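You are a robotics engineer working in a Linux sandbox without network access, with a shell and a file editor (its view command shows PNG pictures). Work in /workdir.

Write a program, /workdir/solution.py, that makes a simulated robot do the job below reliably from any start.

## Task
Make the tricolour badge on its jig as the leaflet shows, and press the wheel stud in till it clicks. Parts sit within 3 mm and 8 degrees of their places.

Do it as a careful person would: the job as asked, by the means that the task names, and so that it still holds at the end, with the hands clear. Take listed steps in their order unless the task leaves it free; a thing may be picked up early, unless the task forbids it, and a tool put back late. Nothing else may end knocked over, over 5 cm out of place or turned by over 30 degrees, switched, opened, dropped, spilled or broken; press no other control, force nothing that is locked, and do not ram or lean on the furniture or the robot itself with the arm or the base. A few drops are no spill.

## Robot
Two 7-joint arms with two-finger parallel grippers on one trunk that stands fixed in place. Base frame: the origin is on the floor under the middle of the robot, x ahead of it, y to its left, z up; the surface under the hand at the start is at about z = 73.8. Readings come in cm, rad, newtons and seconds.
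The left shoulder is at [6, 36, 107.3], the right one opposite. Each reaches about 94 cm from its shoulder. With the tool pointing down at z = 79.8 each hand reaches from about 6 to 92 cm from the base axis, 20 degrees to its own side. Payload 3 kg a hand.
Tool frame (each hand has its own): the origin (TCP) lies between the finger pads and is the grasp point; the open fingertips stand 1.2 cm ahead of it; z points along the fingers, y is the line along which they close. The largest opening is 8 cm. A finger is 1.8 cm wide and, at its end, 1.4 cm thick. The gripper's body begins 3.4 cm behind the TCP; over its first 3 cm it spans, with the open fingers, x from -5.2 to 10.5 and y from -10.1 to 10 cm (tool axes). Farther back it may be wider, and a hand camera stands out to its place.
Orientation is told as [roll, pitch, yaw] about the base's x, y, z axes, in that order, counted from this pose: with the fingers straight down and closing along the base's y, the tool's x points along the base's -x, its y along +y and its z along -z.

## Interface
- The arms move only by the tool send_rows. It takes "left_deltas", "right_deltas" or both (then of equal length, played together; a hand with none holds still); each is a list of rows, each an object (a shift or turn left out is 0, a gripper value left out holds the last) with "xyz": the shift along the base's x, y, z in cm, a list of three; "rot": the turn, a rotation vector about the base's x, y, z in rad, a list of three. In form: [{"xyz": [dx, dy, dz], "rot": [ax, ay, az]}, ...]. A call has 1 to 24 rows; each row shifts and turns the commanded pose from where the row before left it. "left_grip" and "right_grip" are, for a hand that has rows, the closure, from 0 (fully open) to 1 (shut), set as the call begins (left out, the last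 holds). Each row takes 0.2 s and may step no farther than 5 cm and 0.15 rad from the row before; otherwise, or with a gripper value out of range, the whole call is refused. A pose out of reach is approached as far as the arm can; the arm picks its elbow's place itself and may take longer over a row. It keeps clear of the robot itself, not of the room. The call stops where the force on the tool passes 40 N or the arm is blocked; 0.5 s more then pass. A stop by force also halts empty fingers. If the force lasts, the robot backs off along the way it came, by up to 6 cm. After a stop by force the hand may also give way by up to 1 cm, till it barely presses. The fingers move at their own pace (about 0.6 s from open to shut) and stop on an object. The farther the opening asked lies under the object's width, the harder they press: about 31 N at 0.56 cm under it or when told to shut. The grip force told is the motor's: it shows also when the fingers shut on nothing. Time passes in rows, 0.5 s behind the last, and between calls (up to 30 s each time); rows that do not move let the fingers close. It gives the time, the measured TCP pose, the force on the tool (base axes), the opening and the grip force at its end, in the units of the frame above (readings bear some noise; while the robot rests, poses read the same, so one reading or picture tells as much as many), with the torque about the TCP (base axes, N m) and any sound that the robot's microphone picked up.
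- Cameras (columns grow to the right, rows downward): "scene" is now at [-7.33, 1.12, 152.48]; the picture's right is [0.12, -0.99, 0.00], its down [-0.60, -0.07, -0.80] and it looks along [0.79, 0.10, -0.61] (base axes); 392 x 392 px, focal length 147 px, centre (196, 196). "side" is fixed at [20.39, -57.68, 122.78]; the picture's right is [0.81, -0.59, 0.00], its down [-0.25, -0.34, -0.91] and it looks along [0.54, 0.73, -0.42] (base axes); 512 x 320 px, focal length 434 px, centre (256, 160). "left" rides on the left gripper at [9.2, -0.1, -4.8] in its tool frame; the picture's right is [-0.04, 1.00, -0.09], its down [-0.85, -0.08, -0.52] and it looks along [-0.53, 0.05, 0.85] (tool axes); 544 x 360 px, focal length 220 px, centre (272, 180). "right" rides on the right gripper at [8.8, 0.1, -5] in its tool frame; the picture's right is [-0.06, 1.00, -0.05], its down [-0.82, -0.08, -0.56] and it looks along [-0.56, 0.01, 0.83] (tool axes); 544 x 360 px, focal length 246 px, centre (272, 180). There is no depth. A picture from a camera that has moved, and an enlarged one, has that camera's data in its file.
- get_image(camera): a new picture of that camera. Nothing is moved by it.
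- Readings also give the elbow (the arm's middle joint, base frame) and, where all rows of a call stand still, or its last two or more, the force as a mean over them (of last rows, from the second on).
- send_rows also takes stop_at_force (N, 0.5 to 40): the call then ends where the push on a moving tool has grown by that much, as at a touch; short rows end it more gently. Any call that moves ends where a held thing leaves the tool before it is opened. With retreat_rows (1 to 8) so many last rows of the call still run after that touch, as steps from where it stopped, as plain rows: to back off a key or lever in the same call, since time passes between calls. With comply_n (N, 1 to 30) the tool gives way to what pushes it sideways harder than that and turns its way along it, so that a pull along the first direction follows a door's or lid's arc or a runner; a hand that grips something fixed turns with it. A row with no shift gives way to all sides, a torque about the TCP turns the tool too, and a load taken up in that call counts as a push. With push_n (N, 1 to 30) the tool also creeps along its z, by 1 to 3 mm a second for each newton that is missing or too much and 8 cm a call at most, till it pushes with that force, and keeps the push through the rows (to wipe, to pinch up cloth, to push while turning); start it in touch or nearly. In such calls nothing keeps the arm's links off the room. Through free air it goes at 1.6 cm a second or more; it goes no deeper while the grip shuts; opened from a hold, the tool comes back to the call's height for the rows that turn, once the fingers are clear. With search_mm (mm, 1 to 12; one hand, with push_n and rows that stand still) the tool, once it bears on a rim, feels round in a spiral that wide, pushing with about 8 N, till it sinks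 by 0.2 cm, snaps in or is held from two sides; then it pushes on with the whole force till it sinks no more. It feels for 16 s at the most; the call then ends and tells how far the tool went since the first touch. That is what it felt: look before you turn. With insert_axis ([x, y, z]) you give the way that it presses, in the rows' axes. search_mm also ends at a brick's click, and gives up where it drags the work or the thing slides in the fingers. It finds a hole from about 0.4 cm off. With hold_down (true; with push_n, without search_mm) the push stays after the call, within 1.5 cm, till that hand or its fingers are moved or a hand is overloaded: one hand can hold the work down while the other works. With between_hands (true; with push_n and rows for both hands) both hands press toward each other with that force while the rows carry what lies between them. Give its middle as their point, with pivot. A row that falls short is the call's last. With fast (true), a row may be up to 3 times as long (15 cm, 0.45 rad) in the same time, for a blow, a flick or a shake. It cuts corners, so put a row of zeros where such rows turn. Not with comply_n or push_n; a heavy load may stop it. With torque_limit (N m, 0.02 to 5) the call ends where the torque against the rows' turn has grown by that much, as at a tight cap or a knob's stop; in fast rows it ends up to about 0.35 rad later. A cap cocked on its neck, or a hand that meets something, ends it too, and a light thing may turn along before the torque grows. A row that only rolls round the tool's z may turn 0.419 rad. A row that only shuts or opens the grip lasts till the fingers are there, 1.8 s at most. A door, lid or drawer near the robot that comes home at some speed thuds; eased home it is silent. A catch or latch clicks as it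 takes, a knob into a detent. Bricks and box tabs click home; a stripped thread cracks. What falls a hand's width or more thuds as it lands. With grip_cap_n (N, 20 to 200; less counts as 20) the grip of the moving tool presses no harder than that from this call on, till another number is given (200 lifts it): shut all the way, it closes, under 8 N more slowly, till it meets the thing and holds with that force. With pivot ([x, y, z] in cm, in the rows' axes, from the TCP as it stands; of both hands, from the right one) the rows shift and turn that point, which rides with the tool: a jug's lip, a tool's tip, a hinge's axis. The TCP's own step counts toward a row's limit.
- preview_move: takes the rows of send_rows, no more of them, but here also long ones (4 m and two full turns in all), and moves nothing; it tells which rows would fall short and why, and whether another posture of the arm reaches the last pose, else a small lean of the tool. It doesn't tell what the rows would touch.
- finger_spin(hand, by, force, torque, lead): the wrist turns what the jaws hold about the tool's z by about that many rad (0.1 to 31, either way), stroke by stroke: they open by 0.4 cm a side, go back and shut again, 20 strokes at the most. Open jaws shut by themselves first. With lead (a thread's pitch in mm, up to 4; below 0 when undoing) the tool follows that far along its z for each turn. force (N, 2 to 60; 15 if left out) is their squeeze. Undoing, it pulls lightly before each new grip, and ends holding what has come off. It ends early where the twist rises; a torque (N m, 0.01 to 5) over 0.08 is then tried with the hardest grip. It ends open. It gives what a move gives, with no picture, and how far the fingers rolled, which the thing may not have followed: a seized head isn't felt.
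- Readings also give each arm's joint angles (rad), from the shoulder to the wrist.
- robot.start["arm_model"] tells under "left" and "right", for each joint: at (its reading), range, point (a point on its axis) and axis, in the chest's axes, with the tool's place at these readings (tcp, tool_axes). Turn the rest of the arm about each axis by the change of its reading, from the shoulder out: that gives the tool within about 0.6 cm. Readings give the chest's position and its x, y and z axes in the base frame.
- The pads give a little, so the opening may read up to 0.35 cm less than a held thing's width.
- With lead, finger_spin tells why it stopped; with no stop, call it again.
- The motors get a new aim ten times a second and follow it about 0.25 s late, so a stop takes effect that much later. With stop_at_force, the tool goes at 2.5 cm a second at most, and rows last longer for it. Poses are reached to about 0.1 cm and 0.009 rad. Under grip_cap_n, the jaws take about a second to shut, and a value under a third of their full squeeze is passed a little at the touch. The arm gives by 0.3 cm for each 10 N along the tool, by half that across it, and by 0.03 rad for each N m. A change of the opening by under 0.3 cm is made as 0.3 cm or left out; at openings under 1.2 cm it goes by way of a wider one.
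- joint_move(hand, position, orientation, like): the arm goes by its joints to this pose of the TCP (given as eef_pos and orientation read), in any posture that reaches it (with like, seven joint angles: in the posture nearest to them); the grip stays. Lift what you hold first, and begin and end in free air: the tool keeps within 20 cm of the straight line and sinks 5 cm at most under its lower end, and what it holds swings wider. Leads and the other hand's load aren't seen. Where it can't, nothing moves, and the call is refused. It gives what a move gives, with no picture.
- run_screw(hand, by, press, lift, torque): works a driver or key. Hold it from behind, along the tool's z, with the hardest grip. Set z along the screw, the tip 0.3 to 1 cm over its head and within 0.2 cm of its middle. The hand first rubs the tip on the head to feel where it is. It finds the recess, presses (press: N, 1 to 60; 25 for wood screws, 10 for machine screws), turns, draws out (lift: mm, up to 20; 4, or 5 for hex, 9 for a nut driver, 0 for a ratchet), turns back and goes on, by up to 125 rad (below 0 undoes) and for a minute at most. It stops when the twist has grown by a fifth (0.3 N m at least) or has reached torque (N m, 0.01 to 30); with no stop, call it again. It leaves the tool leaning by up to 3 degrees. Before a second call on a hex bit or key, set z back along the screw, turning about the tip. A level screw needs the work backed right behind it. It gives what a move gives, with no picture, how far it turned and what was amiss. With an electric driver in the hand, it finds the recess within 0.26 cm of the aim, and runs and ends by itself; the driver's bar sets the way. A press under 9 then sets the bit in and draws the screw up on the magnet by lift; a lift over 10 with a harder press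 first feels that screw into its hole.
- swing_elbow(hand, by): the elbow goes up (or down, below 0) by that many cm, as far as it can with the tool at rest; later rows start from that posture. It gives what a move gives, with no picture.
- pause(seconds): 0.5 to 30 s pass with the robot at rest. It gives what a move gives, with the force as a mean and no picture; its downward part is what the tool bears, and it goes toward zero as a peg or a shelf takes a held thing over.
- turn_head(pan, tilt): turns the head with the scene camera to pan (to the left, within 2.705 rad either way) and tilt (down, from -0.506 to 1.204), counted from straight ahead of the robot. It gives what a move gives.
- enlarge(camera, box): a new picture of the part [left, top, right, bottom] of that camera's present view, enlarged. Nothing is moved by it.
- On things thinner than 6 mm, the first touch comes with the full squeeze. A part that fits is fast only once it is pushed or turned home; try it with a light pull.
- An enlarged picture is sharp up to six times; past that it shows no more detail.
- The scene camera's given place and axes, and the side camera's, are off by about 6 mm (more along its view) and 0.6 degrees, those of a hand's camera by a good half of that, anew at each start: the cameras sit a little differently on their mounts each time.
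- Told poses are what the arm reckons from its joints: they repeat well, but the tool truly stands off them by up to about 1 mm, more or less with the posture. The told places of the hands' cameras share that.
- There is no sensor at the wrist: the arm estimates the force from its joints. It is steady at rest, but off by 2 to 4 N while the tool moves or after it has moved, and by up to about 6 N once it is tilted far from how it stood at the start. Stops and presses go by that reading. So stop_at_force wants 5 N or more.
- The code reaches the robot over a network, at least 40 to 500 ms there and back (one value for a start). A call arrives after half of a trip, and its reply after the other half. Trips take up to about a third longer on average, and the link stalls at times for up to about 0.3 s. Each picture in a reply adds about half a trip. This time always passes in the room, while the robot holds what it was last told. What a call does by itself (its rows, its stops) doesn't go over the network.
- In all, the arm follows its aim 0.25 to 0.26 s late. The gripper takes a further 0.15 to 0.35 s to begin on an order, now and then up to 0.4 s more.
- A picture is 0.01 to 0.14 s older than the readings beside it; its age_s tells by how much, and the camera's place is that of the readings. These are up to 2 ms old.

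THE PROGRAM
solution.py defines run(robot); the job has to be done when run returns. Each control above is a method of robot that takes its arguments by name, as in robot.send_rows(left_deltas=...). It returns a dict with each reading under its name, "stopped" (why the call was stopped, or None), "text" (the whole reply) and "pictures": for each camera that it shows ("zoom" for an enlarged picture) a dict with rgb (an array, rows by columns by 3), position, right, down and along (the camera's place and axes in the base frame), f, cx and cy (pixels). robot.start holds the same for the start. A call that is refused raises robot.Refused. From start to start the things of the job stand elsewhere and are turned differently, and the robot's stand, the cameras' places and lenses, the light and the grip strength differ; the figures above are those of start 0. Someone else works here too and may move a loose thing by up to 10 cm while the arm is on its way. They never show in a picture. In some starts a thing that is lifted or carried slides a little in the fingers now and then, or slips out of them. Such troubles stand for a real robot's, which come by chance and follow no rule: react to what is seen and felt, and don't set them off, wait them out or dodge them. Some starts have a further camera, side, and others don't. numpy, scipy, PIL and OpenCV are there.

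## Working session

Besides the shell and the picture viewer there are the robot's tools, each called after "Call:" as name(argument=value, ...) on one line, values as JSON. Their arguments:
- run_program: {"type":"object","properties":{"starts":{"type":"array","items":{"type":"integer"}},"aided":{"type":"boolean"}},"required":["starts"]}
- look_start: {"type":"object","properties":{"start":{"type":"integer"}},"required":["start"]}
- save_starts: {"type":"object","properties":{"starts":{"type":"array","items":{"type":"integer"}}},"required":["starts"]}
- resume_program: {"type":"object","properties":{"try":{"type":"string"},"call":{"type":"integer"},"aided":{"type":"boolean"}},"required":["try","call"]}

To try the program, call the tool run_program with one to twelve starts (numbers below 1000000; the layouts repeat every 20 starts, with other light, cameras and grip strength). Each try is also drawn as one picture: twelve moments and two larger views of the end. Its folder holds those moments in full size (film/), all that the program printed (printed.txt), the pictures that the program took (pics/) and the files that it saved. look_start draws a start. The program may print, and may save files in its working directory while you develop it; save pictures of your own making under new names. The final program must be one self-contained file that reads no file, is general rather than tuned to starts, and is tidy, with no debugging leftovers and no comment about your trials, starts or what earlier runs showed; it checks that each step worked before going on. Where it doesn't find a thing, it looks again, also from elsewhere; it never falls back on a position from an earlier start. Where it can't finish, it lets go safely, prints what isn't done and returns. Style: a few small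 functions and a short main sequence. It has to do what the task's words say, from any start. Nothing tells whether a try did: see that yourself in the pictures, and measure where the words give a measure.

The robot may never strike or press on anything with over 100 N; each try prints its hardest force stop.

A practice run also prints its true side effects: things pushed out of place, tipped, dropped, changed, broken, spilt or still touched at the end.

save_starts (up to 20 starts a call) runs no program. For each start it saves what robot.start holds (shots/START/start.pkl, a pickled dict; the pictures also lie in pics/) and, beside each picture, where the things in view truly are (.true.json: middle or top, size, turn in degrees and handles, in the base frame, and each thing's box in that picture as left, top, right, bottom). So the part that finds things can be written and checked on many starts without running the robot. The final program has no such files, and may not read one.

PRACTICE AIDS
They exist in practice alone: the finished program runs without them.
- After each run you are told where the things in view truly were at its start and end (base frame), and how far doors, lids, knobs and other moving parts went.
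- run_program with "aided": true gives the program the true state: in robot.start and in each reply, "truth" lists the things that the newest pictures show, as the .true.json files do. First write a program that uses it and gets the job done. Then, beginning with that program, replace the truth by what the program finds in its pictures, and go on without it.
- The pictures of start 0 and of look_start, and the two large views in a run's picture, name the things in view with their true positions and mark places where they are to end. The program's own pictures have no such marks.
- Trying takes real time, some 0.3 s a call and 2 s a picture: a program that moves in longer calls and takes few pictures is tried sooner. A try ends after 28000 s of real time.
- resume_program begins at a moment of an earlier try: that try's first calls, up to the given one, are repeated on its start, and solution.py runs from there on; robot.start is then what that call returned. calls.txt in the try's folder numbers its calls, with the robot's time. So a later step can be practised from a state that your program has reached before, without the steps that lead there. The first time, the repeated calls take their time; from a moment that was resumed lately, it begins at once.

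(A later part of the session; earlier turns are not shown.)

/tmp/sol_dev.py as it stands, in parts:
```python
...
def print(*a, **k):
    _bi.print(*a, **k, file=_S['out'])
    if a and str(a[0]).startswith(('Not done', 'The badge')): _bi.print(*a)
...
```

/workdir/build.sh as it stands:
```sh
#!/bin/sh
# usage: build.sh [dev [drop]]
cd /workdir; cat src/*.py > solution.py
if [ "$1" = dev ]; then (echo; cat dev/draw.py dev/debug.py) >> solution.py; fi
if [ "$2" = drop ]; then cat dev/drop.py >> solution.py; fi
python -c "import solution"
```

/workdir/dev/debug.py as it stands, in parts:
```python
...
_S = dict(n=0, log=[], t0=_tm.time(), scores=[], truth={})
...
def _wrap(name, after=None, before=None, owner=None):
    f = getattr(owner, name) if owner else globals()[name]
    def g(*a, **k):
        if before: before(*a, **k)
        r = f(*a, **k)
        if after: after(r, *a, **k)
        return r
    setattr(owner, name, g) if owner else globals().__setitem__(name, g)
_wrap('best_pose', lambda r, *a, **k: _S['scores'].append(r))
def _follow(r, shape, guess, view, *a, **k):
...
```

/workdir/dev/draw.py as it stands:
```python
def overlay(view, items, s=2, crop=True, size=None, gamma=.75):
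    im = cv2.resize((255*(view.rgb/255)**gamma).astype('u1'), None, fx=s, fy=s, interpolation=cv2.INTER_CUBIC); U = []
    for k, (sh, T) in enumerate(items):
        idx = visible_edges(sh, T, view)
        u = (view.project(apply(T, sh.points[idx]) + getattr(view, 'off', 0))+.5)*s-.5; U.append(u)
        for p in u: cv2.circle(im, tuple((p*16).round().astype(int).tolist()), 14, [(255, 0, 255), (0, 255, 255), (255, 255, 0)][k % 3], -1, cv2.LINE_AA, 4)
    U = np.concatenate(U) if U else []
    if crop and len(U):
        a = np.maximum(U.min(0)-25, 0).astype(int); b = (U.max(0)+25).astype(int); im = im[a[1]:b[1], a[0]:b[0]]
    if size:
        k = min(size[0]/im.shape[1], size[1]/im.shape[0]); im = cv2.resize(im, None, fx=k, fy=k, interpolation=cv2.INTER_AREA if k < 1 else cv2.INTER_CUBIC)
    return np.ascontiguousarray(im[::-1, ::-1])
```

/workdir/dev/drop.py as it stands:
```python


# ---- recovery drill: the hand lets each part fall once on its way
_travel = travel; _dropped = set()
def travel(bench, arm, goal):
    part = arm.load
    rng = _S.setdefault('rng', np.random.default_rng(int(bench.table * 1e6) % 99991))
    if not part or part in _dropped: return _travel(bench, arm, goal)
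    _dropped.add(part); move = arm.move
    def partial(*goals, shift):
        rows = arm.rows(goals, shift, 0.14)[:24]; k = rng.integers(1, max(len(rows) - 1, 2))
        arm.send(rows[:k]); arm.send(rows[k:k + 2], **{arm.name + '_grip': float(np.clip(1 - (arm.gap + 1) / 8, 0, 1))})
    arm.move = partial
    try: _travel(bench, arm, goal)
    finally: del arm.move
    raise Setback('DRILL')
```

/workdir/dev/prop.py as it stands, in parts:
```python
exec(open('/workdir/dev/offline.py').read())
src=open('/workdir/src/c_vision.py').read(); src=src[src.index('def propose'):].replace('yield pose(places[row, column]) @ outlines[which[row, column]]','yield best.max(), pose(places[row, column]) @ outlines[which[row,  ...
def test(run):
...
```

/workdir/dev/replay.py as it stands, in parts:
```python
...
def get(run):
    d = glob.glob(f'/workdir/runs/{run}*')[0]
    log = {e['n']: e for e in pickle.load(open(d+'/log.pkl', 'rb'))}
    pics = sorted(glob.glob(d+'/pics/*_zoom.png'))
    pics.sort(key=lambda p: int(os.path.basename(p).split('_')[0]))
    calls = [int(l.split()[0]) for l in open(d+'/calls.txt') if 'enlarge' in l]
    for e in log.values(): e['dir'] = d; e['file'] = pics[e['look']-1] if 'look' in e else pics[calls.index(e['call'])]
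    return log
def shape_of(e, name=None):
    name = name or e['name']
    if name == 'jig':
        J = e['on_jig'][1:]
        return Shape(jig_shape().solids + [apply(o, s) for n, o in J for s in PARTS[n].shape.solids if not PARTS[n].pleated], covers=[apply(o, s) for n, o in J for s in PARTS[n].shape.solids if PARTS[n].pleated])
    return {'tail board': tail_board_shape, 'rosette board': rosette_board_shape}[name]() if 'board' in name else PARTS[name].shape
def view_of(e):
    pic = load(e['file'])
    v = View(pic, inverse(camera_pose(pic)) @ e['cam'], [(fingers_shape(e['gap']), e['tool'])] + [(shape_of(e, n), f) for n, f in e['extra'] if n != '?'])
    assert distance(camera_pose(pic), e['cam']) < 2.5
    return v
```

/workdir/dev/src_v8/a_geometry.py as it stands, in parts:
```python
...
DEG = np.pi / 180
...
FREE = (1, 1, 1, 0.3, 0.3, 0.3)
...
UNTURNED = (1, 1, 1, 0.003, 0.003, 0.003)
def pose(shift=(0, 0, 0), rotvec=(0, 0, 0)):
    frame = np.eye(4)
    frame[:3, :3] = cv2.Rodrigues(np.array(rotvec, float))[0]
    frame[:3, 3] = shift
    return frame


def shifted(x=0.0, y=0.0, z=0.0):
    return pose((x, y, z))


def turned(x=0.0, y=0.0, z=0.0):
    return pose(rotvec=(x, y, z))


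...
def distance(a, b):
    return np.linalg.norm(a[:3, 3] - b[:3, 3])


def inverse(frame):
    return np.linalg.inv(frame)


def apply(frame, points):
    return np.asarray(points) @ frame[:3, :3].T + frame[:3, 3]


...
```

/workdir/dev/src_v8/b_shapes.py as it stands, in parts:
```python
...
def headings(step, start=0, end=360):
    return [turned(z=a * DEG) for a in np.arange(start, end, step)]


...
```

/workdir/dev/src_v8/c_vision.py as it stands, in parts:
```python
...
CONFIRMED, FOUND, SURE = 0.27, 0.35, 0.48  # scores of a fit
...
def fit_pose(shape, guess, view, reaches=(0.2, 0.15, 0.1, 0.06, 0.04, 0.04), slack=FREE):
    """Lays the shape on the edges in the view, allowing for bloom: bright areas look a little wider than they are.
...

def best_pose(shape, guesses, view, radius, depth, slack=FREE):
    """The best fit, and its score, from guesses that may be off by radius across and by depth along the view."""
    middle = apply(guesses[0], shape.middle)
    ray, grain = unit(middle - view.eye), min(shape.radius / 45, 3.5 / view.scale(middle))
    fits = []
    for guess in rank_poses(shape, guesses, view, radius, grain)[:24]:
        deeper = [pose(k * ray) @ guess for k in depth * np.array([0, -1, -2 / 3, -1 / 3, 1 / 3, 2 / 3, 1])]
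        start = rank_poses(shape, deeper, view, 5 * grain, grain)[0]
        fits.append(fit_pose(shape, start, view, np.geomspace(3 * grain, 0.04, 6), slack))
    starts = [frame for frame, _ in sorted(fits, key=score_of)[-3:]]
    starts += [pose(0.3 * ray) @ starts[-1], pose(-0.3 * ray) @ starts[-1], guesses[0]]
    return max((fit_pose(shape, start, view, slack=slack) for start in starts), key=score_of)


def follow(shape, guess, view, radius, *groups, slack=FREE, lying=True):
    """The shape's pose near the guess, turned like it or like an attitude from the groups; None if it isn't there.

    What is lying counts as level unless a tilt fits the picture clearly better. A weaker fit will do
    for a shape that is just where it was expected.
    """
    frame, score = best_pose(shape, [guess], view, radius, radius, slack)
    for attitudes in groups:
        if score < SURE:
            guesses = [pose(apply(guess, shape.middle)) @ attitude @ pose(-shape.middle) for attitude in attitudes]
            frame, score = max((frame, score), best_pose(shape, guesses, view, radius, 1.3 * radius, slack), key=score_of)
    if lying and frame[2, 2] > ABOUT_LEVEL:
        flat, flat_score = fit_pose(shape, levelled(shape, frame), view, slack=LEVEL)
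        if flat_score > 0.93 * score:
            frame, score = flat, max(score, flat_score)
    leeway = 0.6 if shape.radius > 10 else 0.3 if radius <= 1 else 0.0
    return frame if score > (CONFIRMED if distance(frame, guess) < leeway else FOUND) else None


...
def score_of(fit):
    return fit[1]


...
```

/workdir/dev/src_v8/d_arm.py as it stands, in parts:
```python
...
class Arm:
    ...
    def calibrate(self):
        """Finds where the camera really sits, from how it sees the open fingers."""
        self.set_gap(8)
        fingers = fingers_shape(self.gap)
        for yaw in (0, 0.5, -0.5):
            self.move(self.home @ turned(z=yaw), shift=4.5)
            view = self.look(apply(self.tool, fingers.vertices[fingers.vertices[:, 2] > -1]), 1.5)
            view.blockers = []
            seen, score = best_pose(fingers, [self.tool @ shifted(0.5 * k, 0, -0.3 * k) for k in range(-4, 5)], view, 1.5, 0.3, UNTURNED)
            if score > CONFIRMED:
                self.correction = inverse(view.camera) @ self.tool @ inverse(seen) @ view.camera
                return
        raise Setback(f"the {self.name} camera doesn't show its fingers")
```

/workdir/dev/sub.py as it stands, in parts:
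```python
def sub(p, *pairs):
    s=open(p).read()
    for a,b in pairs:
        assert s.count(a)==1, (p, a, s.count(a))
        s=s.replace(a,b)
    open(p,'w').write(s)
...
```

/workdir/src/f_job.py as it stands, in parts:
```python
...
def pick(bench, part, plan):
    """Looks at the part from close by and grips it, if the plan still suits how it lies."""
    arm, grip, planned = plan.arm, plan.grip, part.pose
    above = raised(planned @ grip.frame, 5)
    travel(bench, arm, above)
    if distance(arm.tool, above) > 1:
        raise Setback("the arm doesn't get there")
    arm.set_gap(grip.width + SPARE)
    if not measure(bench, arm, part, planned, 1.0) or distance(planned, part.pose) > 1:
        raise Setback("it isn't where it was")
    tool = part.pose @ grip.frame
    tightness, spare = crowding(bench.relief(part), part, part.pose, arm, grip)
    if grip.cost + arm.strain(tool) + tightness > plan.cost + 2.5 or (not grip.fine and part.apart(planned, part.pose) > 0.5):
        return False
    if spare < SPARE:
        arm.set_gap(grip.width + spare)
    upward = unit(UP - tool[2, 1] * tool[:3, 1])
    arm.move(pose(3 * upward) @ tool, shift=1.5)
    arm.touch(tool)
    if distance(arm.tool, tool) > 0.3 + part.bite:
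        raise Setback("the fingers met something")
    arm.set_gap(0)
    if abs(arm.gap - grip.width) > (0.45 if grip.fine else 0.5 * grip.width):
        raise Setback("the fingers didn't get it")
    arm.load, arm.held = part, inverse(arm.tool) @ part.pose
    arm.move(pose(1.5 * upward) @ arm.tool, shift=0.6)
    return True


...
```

```bash
cd /workdir && sed -n '410,417p;422,428p;472,478p' runs/031_start82/log.txt | cut -c1-230; awk '/PLAN \[427\]/,/PRESS/' runs/031_start99/log.txt | grep -v "feel err" | cut -c1-170 | head -64
```

```text
PLAN [332] wheel stud right cost 3.47 grip [-0.61  0.    1.13] w 2.4 c 2.95 pick [ 60.35 -18.33  75.18  -0.11  -0.87   3.01] place [75.98 -1.56 81.05  0.7   0.06  1.66] real 629
     [335] t=512.9 right 1 rows {'grip_cap_n': 20, 'right_grip': 0.575} -> [ 60.37 -18.24  80.16] F [-2.8, -2.4, 0.7] gap 3.38  
  #146 move_part/pick wheel stud: [0.61] [ 61.21 -18.37  74.51] tilt 89.9 yaw 85.7 d [-0.25  0.11 -0.06]
     [338] t=516.1 right 18 rows {'stop_at_force': 8} -> [ 60.17 -18.29  78.6 ] F [-0.5, -2.7, -0.2] gap 3.38  
     feel error [ 0.06 -0.05  2.77 -0.61  0.15 -0.44]
     touch [-0.1, -2.0, 0.3] [-0.18 -0.    0.78]
wheel stud: the fingers met something
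     [343] t=532.5 right 1 rows {'grip_cap_n': 20, 'right_grip': 0.5025} -> [ 59.92 -18.25  75.91] F [0.5, -1.8, 0.4] gap 3.97  
PLAN [355] wheel stud right cost 4.58 grip [-0.61  0.    1.13] w 2.4 c 2.95 pick [ 60.28 -18.32  75.22  -0.11  -0.87   3.01] place [75.72 -1.44 81.    0.63 -0.3   1.13] real 661
     [358] t=556.4 right 1 rows {'grip_cap_n': 20, 'right_grip': 0.575} -> [ 60.16 -18.16  80.23] F [-0.8, -2.1, -0.2] gap 3.38  
  #150 move_part/pick wheel stud: [0.67] [ 61.22 -18.38  74.5 ] tilt 89.9 yaw -103.0 d [-0.17  0.08 -0.12]
     [361] t=559.8 right 22 rows {'stop_at_force': 8} -> [ 60.07 -18.2   78.88] F [0.2, -1.7, 0.9] gap 3.38  
     feel error [-0.03  0.04  3.07 -0.49 -0.38 -0.86]
     touch [-1.3, 0.0, -0.1] [-0.1  -0.18  0.9 ]
wheel stud: the fingers met something
PLAN [451] wheel stud left cost 3.26 grip [-0.61  0.    1.13] w 2.4 c 2.95 pick [51.13 -1.9  75.28  0.86 -0.01 -1.58] place [75.72 -0.35 81.   -0.63 -0.29 -1.14] real 800
     [453] t=736.7 left 1 rows {'grip_cap_n': 20, 'left_grip': 0.575} -> [51.24 -1.97 80.26] F [-0.2, 1.0, 2.8] gap 3.4  
  #164 move_part/pick wheel stud: [0.73] [51.01 -0.88 74.48] tilt 89.9v yaw 1.1 d [-0.13 -0.11 -0.18]
PLAN [455] wheel stud left cost 4.90 grip [-0.73  0.    1.01] w 2.4 c 3.45 pick [51.01 -1.89 75.21  0.7   0.   -1.57] place [76.04 -0.18 80.88 -0.87  0.08 -1.67] real 804
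     [457] t=739.1 left 1 rows {'grip_cap_n': 20, 'left_grip': 0.575} -> [50.95 -1.88 80.25] F [0.3, 0.1, 1.5] gap 3.4  
  #165 move_part/pick wheel stud: [0.7] [51.  -0.9 74.4] tilt 89.7v yaw 14.3 d [-0.   -0.02 -0.08]
     [460] t=743.5 left 12 rows {'stop_at_force': 8} -> [51.07 -1.91 75.85] F [-0.5, 0.8, 1.9] gap 3.4  
PLAN [427] wheel stud right cost 1.99 grip [-0.32  0.    1.29] w 2.4 c 1.95 pick [42.87 -3.82 76.05 -0.86 -0.12  1.71] place [75.77 -8.49 82.    0.33  0.1   1.87] real 11
     [429] t=835.9 right 1 rows {'grip_cap_n': 20, 'right_grip': 0.575} -> [42.91 -3.99 81.1 ] F [-0.1, 0.0, 0.2] gap 3.44  
  #176 move_part/pick wheel stud: [0.71] [43.05 -4.88 75.32] tilt 69.6 yaw 91.4 d [0.03 0.03 0.02]
     [432] t=840.7 right 12 rows {'stop_at_force': 8} -> [42.93 -3.77 76.85] F [-0.7, 0.3, 0.6] gap 3.44  
     touch [-0.4, -0.2, 0.9] [-0.03 -0.02 -0.01]
     [436] t=847.1 right 1 rows {'grip_cap_n': 20, 'right_grip': 1.0} -> [42.88 -3.78 76.07] F [-1.1, 0.2, 1.3] gap 2.24  
  #177 insert/check_hold wheel stud: [0.5] [75.62 -8.18 84.9 ] tilt 0.3 yaw 105.6 d [-0.02  0.03 -0.03]
  #178 check_hold/check_jig small rosette: [0.33 0.33] [75.92 -7.89 79.7 ] tilt 0.0 yaw -2.4 d [ 0.07  0.09 -0.01]
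  #179 check_hold/check_jig jig: [0.53] [75.73 -8.09 77.6 ] tilt 0.1 yaw -3.1 d [ 0.07  0.09 -0.02]
     rel [-0.1  -0.09  4.51] [-0.14  0.35  0.28] [0.19 0.2  2.1 ]
  #180 line_up/check_hold wheel stud: [0.47 0.48] [75.51 -6.49 82.83] tilt 11.8 yaw 107.1 d [-0.47  1.44 -0.66]
  #181 check_hold/check_jig small rosette: [0.33 0.33] [75.99 -8.07 79.8 ] tilt 0.0 yaw -2.6 d [ 0.07 -0.18  0.1 ]
  #182 check_hold/check_jig jig: [0.52] [75.74 -8.09 77.6 ] tilt 0.1 yaw -3.1 d [ 0.01 -0.01 -0.01]
     rel [-0.32  1.6   2.44] [-11.24  -3.88  -0.32] [0.24 0.03 2.21]
  #183 line_up/check_hold wheel stud: [0.39 0.37] [75.72 -7.53 83.39] tilt 2.7 yaw 103.6 d [-0.24  0.54 -0.14]
  #184 check_hold/check_jig small rosette: [0.31 0.31] [75.99 -8.06 79.78] tilt 0.0 yaw -2.7 d [ 0.    0.01 -0.03]
     rel [-0.06  0.57  3.03] [ -2.1   -1.88 -10.  ] [0.24 0.03 2.21]
  #185 line_up/check_hold wheel stud: [0.38 0.37] [76.03 -7.98 83.43] tilt 1.4 yaw 106.1 d [0.01 0.09 0.01]
     [446] t=867.0 right 4 rows {'stop_at_force': 8} -> [ 76.96 -10.85  84.68] F [-0.6, -0.7, 0.7] gap 2.24  
     [447] t=868.4 right 3 rows {'stop_at_force': 8} -> [ 76.97 -10.98  84.36] F [0.7, -0.3, 1.9] gap 2.24  
     [448] t=869.7 right 3 rows {'stop_at_force': 8} -> [ 76.97 -10.89  84.15] F [0.0, -0.4, 2.7] gap 2.24  
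     [449] t=871.0 right 3 rows {'stop_at_force': 8} -> [ 77.   -10.94  84.11] F [-0.5, -2.4, 8.4] gap 2.24  
  #186 insert/check_hold wheel stud: [0.33 0.36] [76.31 -8.75 82.7 ] tilt 5.2 yaw 102.4 d [ 0.28 -0.66  0.08]
  #187 line_up/check_hold wheel stud: [0.45 0.46] [75.64 -6.81 83.21] tilt 5.4 yaw 106.6 d [-0.4   1.14 -0.23]
  #188 check_hold/check_jig small rosette: [0.34 0.34] [75.97 -8.11 79.79] tilt 0.0 yaw -2.4 d [-0.02 -0.05  0.01]
     rel [-0.16  1.33  2.84] [-5.19 -1.74  0.01] [0.24 0.03 2.21]
  #189 line_up/check_hold wheel stud: [0.34 0.36] [75.91 -8.13 83.56] tilt 0.8 yaw 104.3 d [ 0.02 -0.12  0.01]
     [456] t=881.4 right 4 rows {'stop_at_force': 8} -> [ 77.   -11.14  84.69] F [0.1, -0.5, 1.4] gap 2.24  
     [457] t=882.8 right 3 rows {'stop_at_force': 8} -> [ 77.07 -11.21  84.38] F [0.1, 0.1, 1.4] gap 2.24  
     [458] t=884.0 right 2 rows {'stop_at_force': 8} -> [ 77.   -11.25  84.11] F [-0.2, -0.6, 0.6] gap 2.24  
     [459] t=885.3 right 3 rows {'stop_at_force': 8} -> [ 76.99 -11.14  84.04] F [0.3, -1.8, 2.9] gap 2.24  
  #190 insert/check_hold wheel stud: [0.41 0.41] [76.28 -8.88 82.58] tilt 5.0 yaw 105.0 d [ 0.36 -0.95  0.08]
  #191 line_up/check_hold wheel stud: [0.41 0.45] [75.61 -7.31 83.2 ] tilt 4.0 yaw 101.1 d [-0.37  0.98 -0.16]
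  #192 check_hold/check_jig small rosette: [0.32 0.32] [75.93 -7.94 79.8 ] tilt 0.0 yaw -3.0 d [-0.05  0.17  0.01]
     rel [-0.11  0.66  2.82] [-3.94 -1.02 -0.17] [0.24 0.03 2.21]
  #193 line_up/check_hold wheel stud: [0.34 0.47] [76.55 -9.79 83.66] tilt 9.0 yaw 102.6 d [ 0.59 -1.78  0.25]
  #194 line_up/check_hold wheel stud: [0.44 0.6 ] [76.22 -8.74 83.76] tilt 7.8 yaw 98.9 d [ 0.27 -0.67  0.3 ]
  #195 check_hold/check_jig small rosette: [0.34 0.34] [75.94 -7.91 79.8 ] tilt 0.0 yaw 15.0 d [ 0.02  0.03 -0.  ]
  #196 check_hold/check_jig jig: [0.58] [75.75 -8.05 77.63] tilt 0.2 yaw -3.0 d [ 0.07 -0.09  0.04]
     rel [ 0.52 -0.65  3.34] [7.48 2.12 9.88] [0.19 0.14 2.17]
  #197 line_up/check_hold wheel stud: [0.57] [76.01 -8.07 83.56] tilt 0.9 yaw 106.4 d [-0.01 -0.03 -0.03]
  #198 check_hold/check_jig small rosette: [0.36 0.36] [75.93 -7.9  79.8 ] tilt 0.0 yaw 15.2 d [-0.01  0.   -0.  ]
  #199 check_hold/check_jig jig: [0.57] [75.75 -8.06 77.62] tilt 0.1 yaw -3.0 d [-0.   -0.01 -0.01]
     rel [0.27 0.01 3.15] [ 0.65  0.67 -0.02] [0.19 0.16 2.18]
     [469] t=902.3 right 3 rows {'stop_at_force': 8} -> [76.02 -8.33 84.62] F [-0.1, -1.6, 0.6] gap 2.24  
     [470] t=903.6 right 3 rows {'stop_at_force': 8} -> [76.05 -8.38 84.31] F [-0.8, 0.2, 2.5] gap 2.24  
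     [471] t=904.9 right 3 rows {'stop_at_force': 8} -> [76.03 -8.41 83.98] F [0.0, 0.0, 1.2] gap 2.24  
     [472] t=906.3 right 3 rows {'stop_at_force': 8} -> [76.08 -8.33 83.65] F [-1.4, -1.4, 1.3] gap 2.24  
  #200 insert/check_hold wheel stud: [0.55] [75.99 -7.92 82.31] tilt 1.0 yaw 107.1 d [-0.    0.06  0.02]
  #201 check_hold/check_jig small rosette: [0.38 0.37] [76.   -8.04 79.78] tilt 0.0 yaw 14.8 d [ 0.07 -0.13 -0.01]
  #202 check_hold/check_jig jig: [0.58] [75.75 -8.07 77.61] tilt 0.1 yaw -3.0 d [-0.   -0.01 -0.01]
     rel [0.24 0.17 1.91] [ 0.82 -0.29 -0.43] [0.26 0.03 2.17]
     [474] t=909.0 right 3 rows {'stop_at_force': 8} -> [75.83 -8.36 83.74] F [-0.6, -1.6, 0.3] gap 2.24  
     [475] t=910.3 right 3 rows {'stop_at_force': 8} -> [75.84 -8.42 83.43] F [-0.8, -1.1, 0.6] gap 2.24  
     [476] t=911.6 right 3 rows {'stop_at_force': 8} -> [75.73 -8.38 83.15] F [-0.7, -0.9, 0.5] gap 2.24  
     [477] t=913.0 right 3 rows {'stop_at_force': 8} -> [75.85 -8.39 82.89] F [-0.8, -0.2, 1.6] gap 2.24  
     [478] t=914.3 right 3 rows {'stop_at_force': 8} -> [75.75 -8.44 82.66] F [0.1, 0.0, 1.0] gap 2.24  
     [479] t=915.7 right 3 rows {'stop_at_force': 8} -> [75.81 -8.41 82.3 ] F [-0.4, -0.7, 0.5] gap 2.24  
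     [480] t=916.8 right 2 rows {'stop_at_force': 8} -> [75.78 -8.42 81.99] F [-0.9, -0.6, -0.5] gap 2.24  
     [481] t=918.1 right 1 rows {'grip_cap_n': 20, 'right_grip': 0.645} -> [75.8  -8.42 82.03] F [-1.4, -0.7, -0.7] gap 2.88  
  #203 on_seat/sighting wheel stud: [0.42 0.43] [75.66 -8.08 80.62] tilt 0.0 yaw 2.4 d [-0.09 -0.01  0.22]
  #204 sighting/check_jig small rosette: [0.41 0.41] [75.57 -8.11 79.86] tilt 0.0 yaw -3.0 d [-0.43 -0.08  0.07]
  #205 sighting/check_jig jig: [0.52] [75.8  -8.06 77.57] tilt 0.2 yaw -3.0 d [ 0.05  0.   -0.04]
     rel [-0.13 -0.02  0.26] [0.03 0.21 0.28] [-0.22 -0.05  2.29]
```

```bash
cd /workdir && python - <<'EOF'
import cv2,numpy as np
ims=[cv2.imread(f'runs/031_start99/o{n}.jpg') for n in (177,180,183,185,193,197)]
print(ims[0].shape)
ims=[i[0:400,190:630] for i in ims]
cv2.imwrite('/tmp/m.png',np.vstack([np.hstack(ims[:3]),np.hstack(ims[3:])]))
EOF
```

```text
(540, 816, 3)
```

View /tmp/m.png

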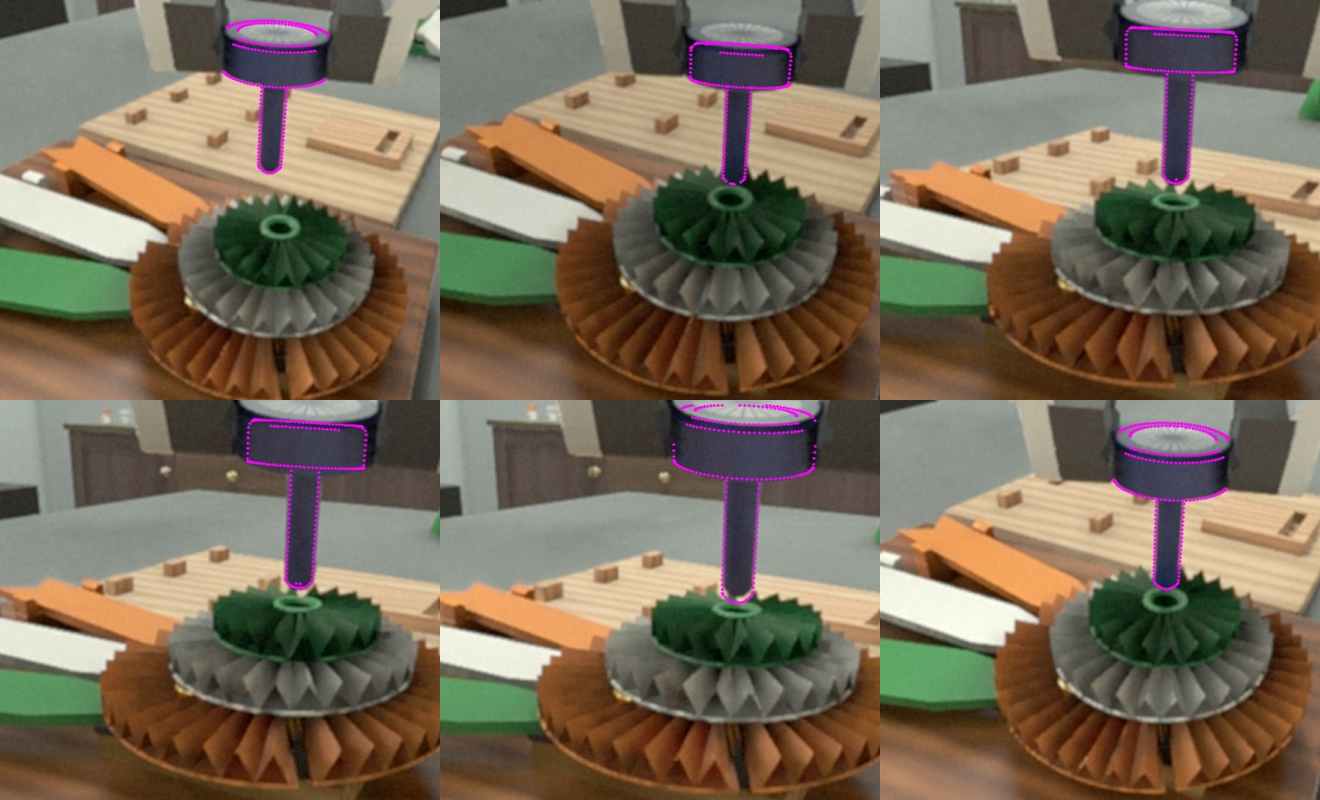

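```bash
cd /workdir && cat > /tmp/e.py <<'EOF'
exec(open('/workdir/dev/sub.py').read())
sub('src/c_vision.py',
('''def best_pose(shape, guesses, view, radius, depth, slack=FREE):
    """The best fit, and its score, from guesses that may be off by radius across and by depth along the view."""''',
'''def good_fits(shape, guesses, view, radius, depth, slack=FREE):
    """A few fits, with their scores, from guesses that may be off by radius across and by depth along the view."""'''),
('''    return max((fit_pose(shape, start, view, slack=slack) for start in starts), key=score_of)''',
'''    return [fit_pose(shape, start, view, slack=slack) for start in starts]'''),
('''    What is lying counts as level unless a tilt fits the picture clearly better. A weaker fit will do
    for a shape that is just where it was expected.
    """
    frame, score = best_pose(shape, [guess], view, radius, radius, slack)
    for attitudes in groups:
        if score < SURE:
            guesses = [pose(apply(guess, shape.middle)) @ attitude @ pose(-shape.middle) for attitude in attitudes]
            frame, score = max((frame, score), best_pose(shape, guesses, view, radius, 1.3 * radius, slack), key=score_of)
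''','''    Unless the picture clearly tells otherwise, what is lying loose counts as level, and anything else as unmoved.
    A weaker fit will do for a shape that is just where it was expected.
    """
    def merit(fit):
        return score_of(fit) / (1 if lying else 1 + 0.15 * min(distance(fit[0], guess), 2))

    frame, score = max(good_fits(shape, [guess], view, radius, radius, slack), key=merit)
    for attitudes in groups:
        if score < SURE:
            guesses = [pose(apply(guess, shape.middle)) @ attitude @ pose(-shape.middle) for attitude in attitudes]
            frame, score = max((frame, score), *good_fits(shape, guesses, view, radius, 1.3 * radius, slack), key=merit)
'''))
sub('src/d_arm.py',
('''            seen, score = best_pose(fingers, [self.tool @ shifted(0.5 * k, 0, -0.3 * k) for k in range(-4, 5)], view, 1.5, 0.3, UNTURNED)
''','''            guesses = [self.tool @ shifted(0.5 * k, 0, -0.3 * k) for k in range(-4, 5)]
            seen, score = max(good_fits(fingers, guesses, view, 1.5, 0.3, UNTURNED), key=score_of)
'''))
sub('src/f_job.py',('"the fingers met something"','"the fingers don\'t get down to it"'))
sub('dev/debug.py',("_wrap('best_pose', lambda r, *a, **k: _S['scores'].append(r))","_wrap('good_fits', lambda r, *a, **k: _S['scores'].append(max(r, key=score_of)))"))
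EOF
python /tmp/e.py; cat > /tmp/t.py <<'EOF'
exec(open('/workdir/dev/offline.py').read())
from multiprocessing import Pool
def job(d):
    L=get(d[5:]); out=[]; n=0
    for e in L.values():
        if 'check_hold'==e['who'][-1] and (e['name']=='wheel stud' or distance(e['T'],e['guess'])>0.2):
            n+=1
            v=view_of(e); held=inverse(e['tool'])@e['guess']
            sw=[e['tool'] @ turned(y=a * DEG) @ held @ turn for a in range(-40, 41, 4) for turn in headings(4, -8, 9)]
            f=follow(shape_of(e),e['guess'],v,1.0,[pose(-f[:3,3])@f for f in sw],lying=False)
            if f is None or distance(f,e['T'])>0.15 or distance(e['T'],e['guess'])>0.45:
                out.append(f"{d[5:]} #{e['n']} {e['name']} {e['who'][0]} {max(e['scores']):.2f} old {(e['T']-e['guess'])[:3,3]} new {None if f is None else (f-e['guess'])[:3,3]}")
    return n,out
with Pool(2) as p:
    N=0
    for n,out in p.imap(job,sorted(glob.glob('runs/029*')+glob.glob('runs/03*'))):
        N+=n
        for o in out: print(o,flush=True)
print(N)
EOF
time python /tmp/t.py
```

```text
029_start71 #159 wheel stud insert 0.68 old [-0.28 -0.28  0.08] new [-0.03 -0.01  0.06]
029_start71 #161 wheel stud insert 0.71 old [0.26 0.28 0.  ] new [0.08 0.09 0.01]
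029_start76 #38 white tail insert 0.80 old [-0.14  0.02 -0.63] new [-0.14  0.02 -0.63]
030_start90 #65 orange tail insert 0.70 old [-0.37 -0.08  0.38] new [-0.37 -0.08  0.38]
030_start90 #136 small rosette insert 0.45 old [ 0.14  0.01 -0.48] new [ 0.14  0.01 -0.48]
031_start99 #180 wheel stud line_up 0.48 old [-0.47  1.44 -0.66] new [-0.02  0.07 -0.02]
031_start99 #183 wheel stud line_up 0.39 old [-0.24  0.54 -0.14] new [-0.24  0.54 -0.14]
031_start99 #186 wheel stud insert 0.36 old [ 0.28 -0.66  0.08] new [ 0.28 -0.66  0.08]
031_start99 #187 wheel stud line_up 0.46 old [-0.4   1.14 -0.23] new [-0.04  0.08 -0.03]
031_start99 #190 wheel stud insert 0.41 old [ 0.36 -0.95  0.08] new [ 0.36 -0.95  0.08]
031_start99 #191 wheel stud line_up 0.45 old [-0.37  0.98 -0.16] new [-0.37  0.98 -0.16]
031_start99 #193 wheel stud line_up 0.47 old [ 0.59 -1.78  0.25] new [ 0.59 -1.78  0.25]
031_start99 #194 wheel stud line_up 0.60 old [ 0.27 -0.67  0.3 ] new [ 0.27 -0.67  0.3 ]
111
real	0m22.244s
user	0m32.981s
sys	0m2.324s
```

```bash
cd /workdir && ./build.sh dev; cp -r src dev/src_v9
```

```text
(no output)
```

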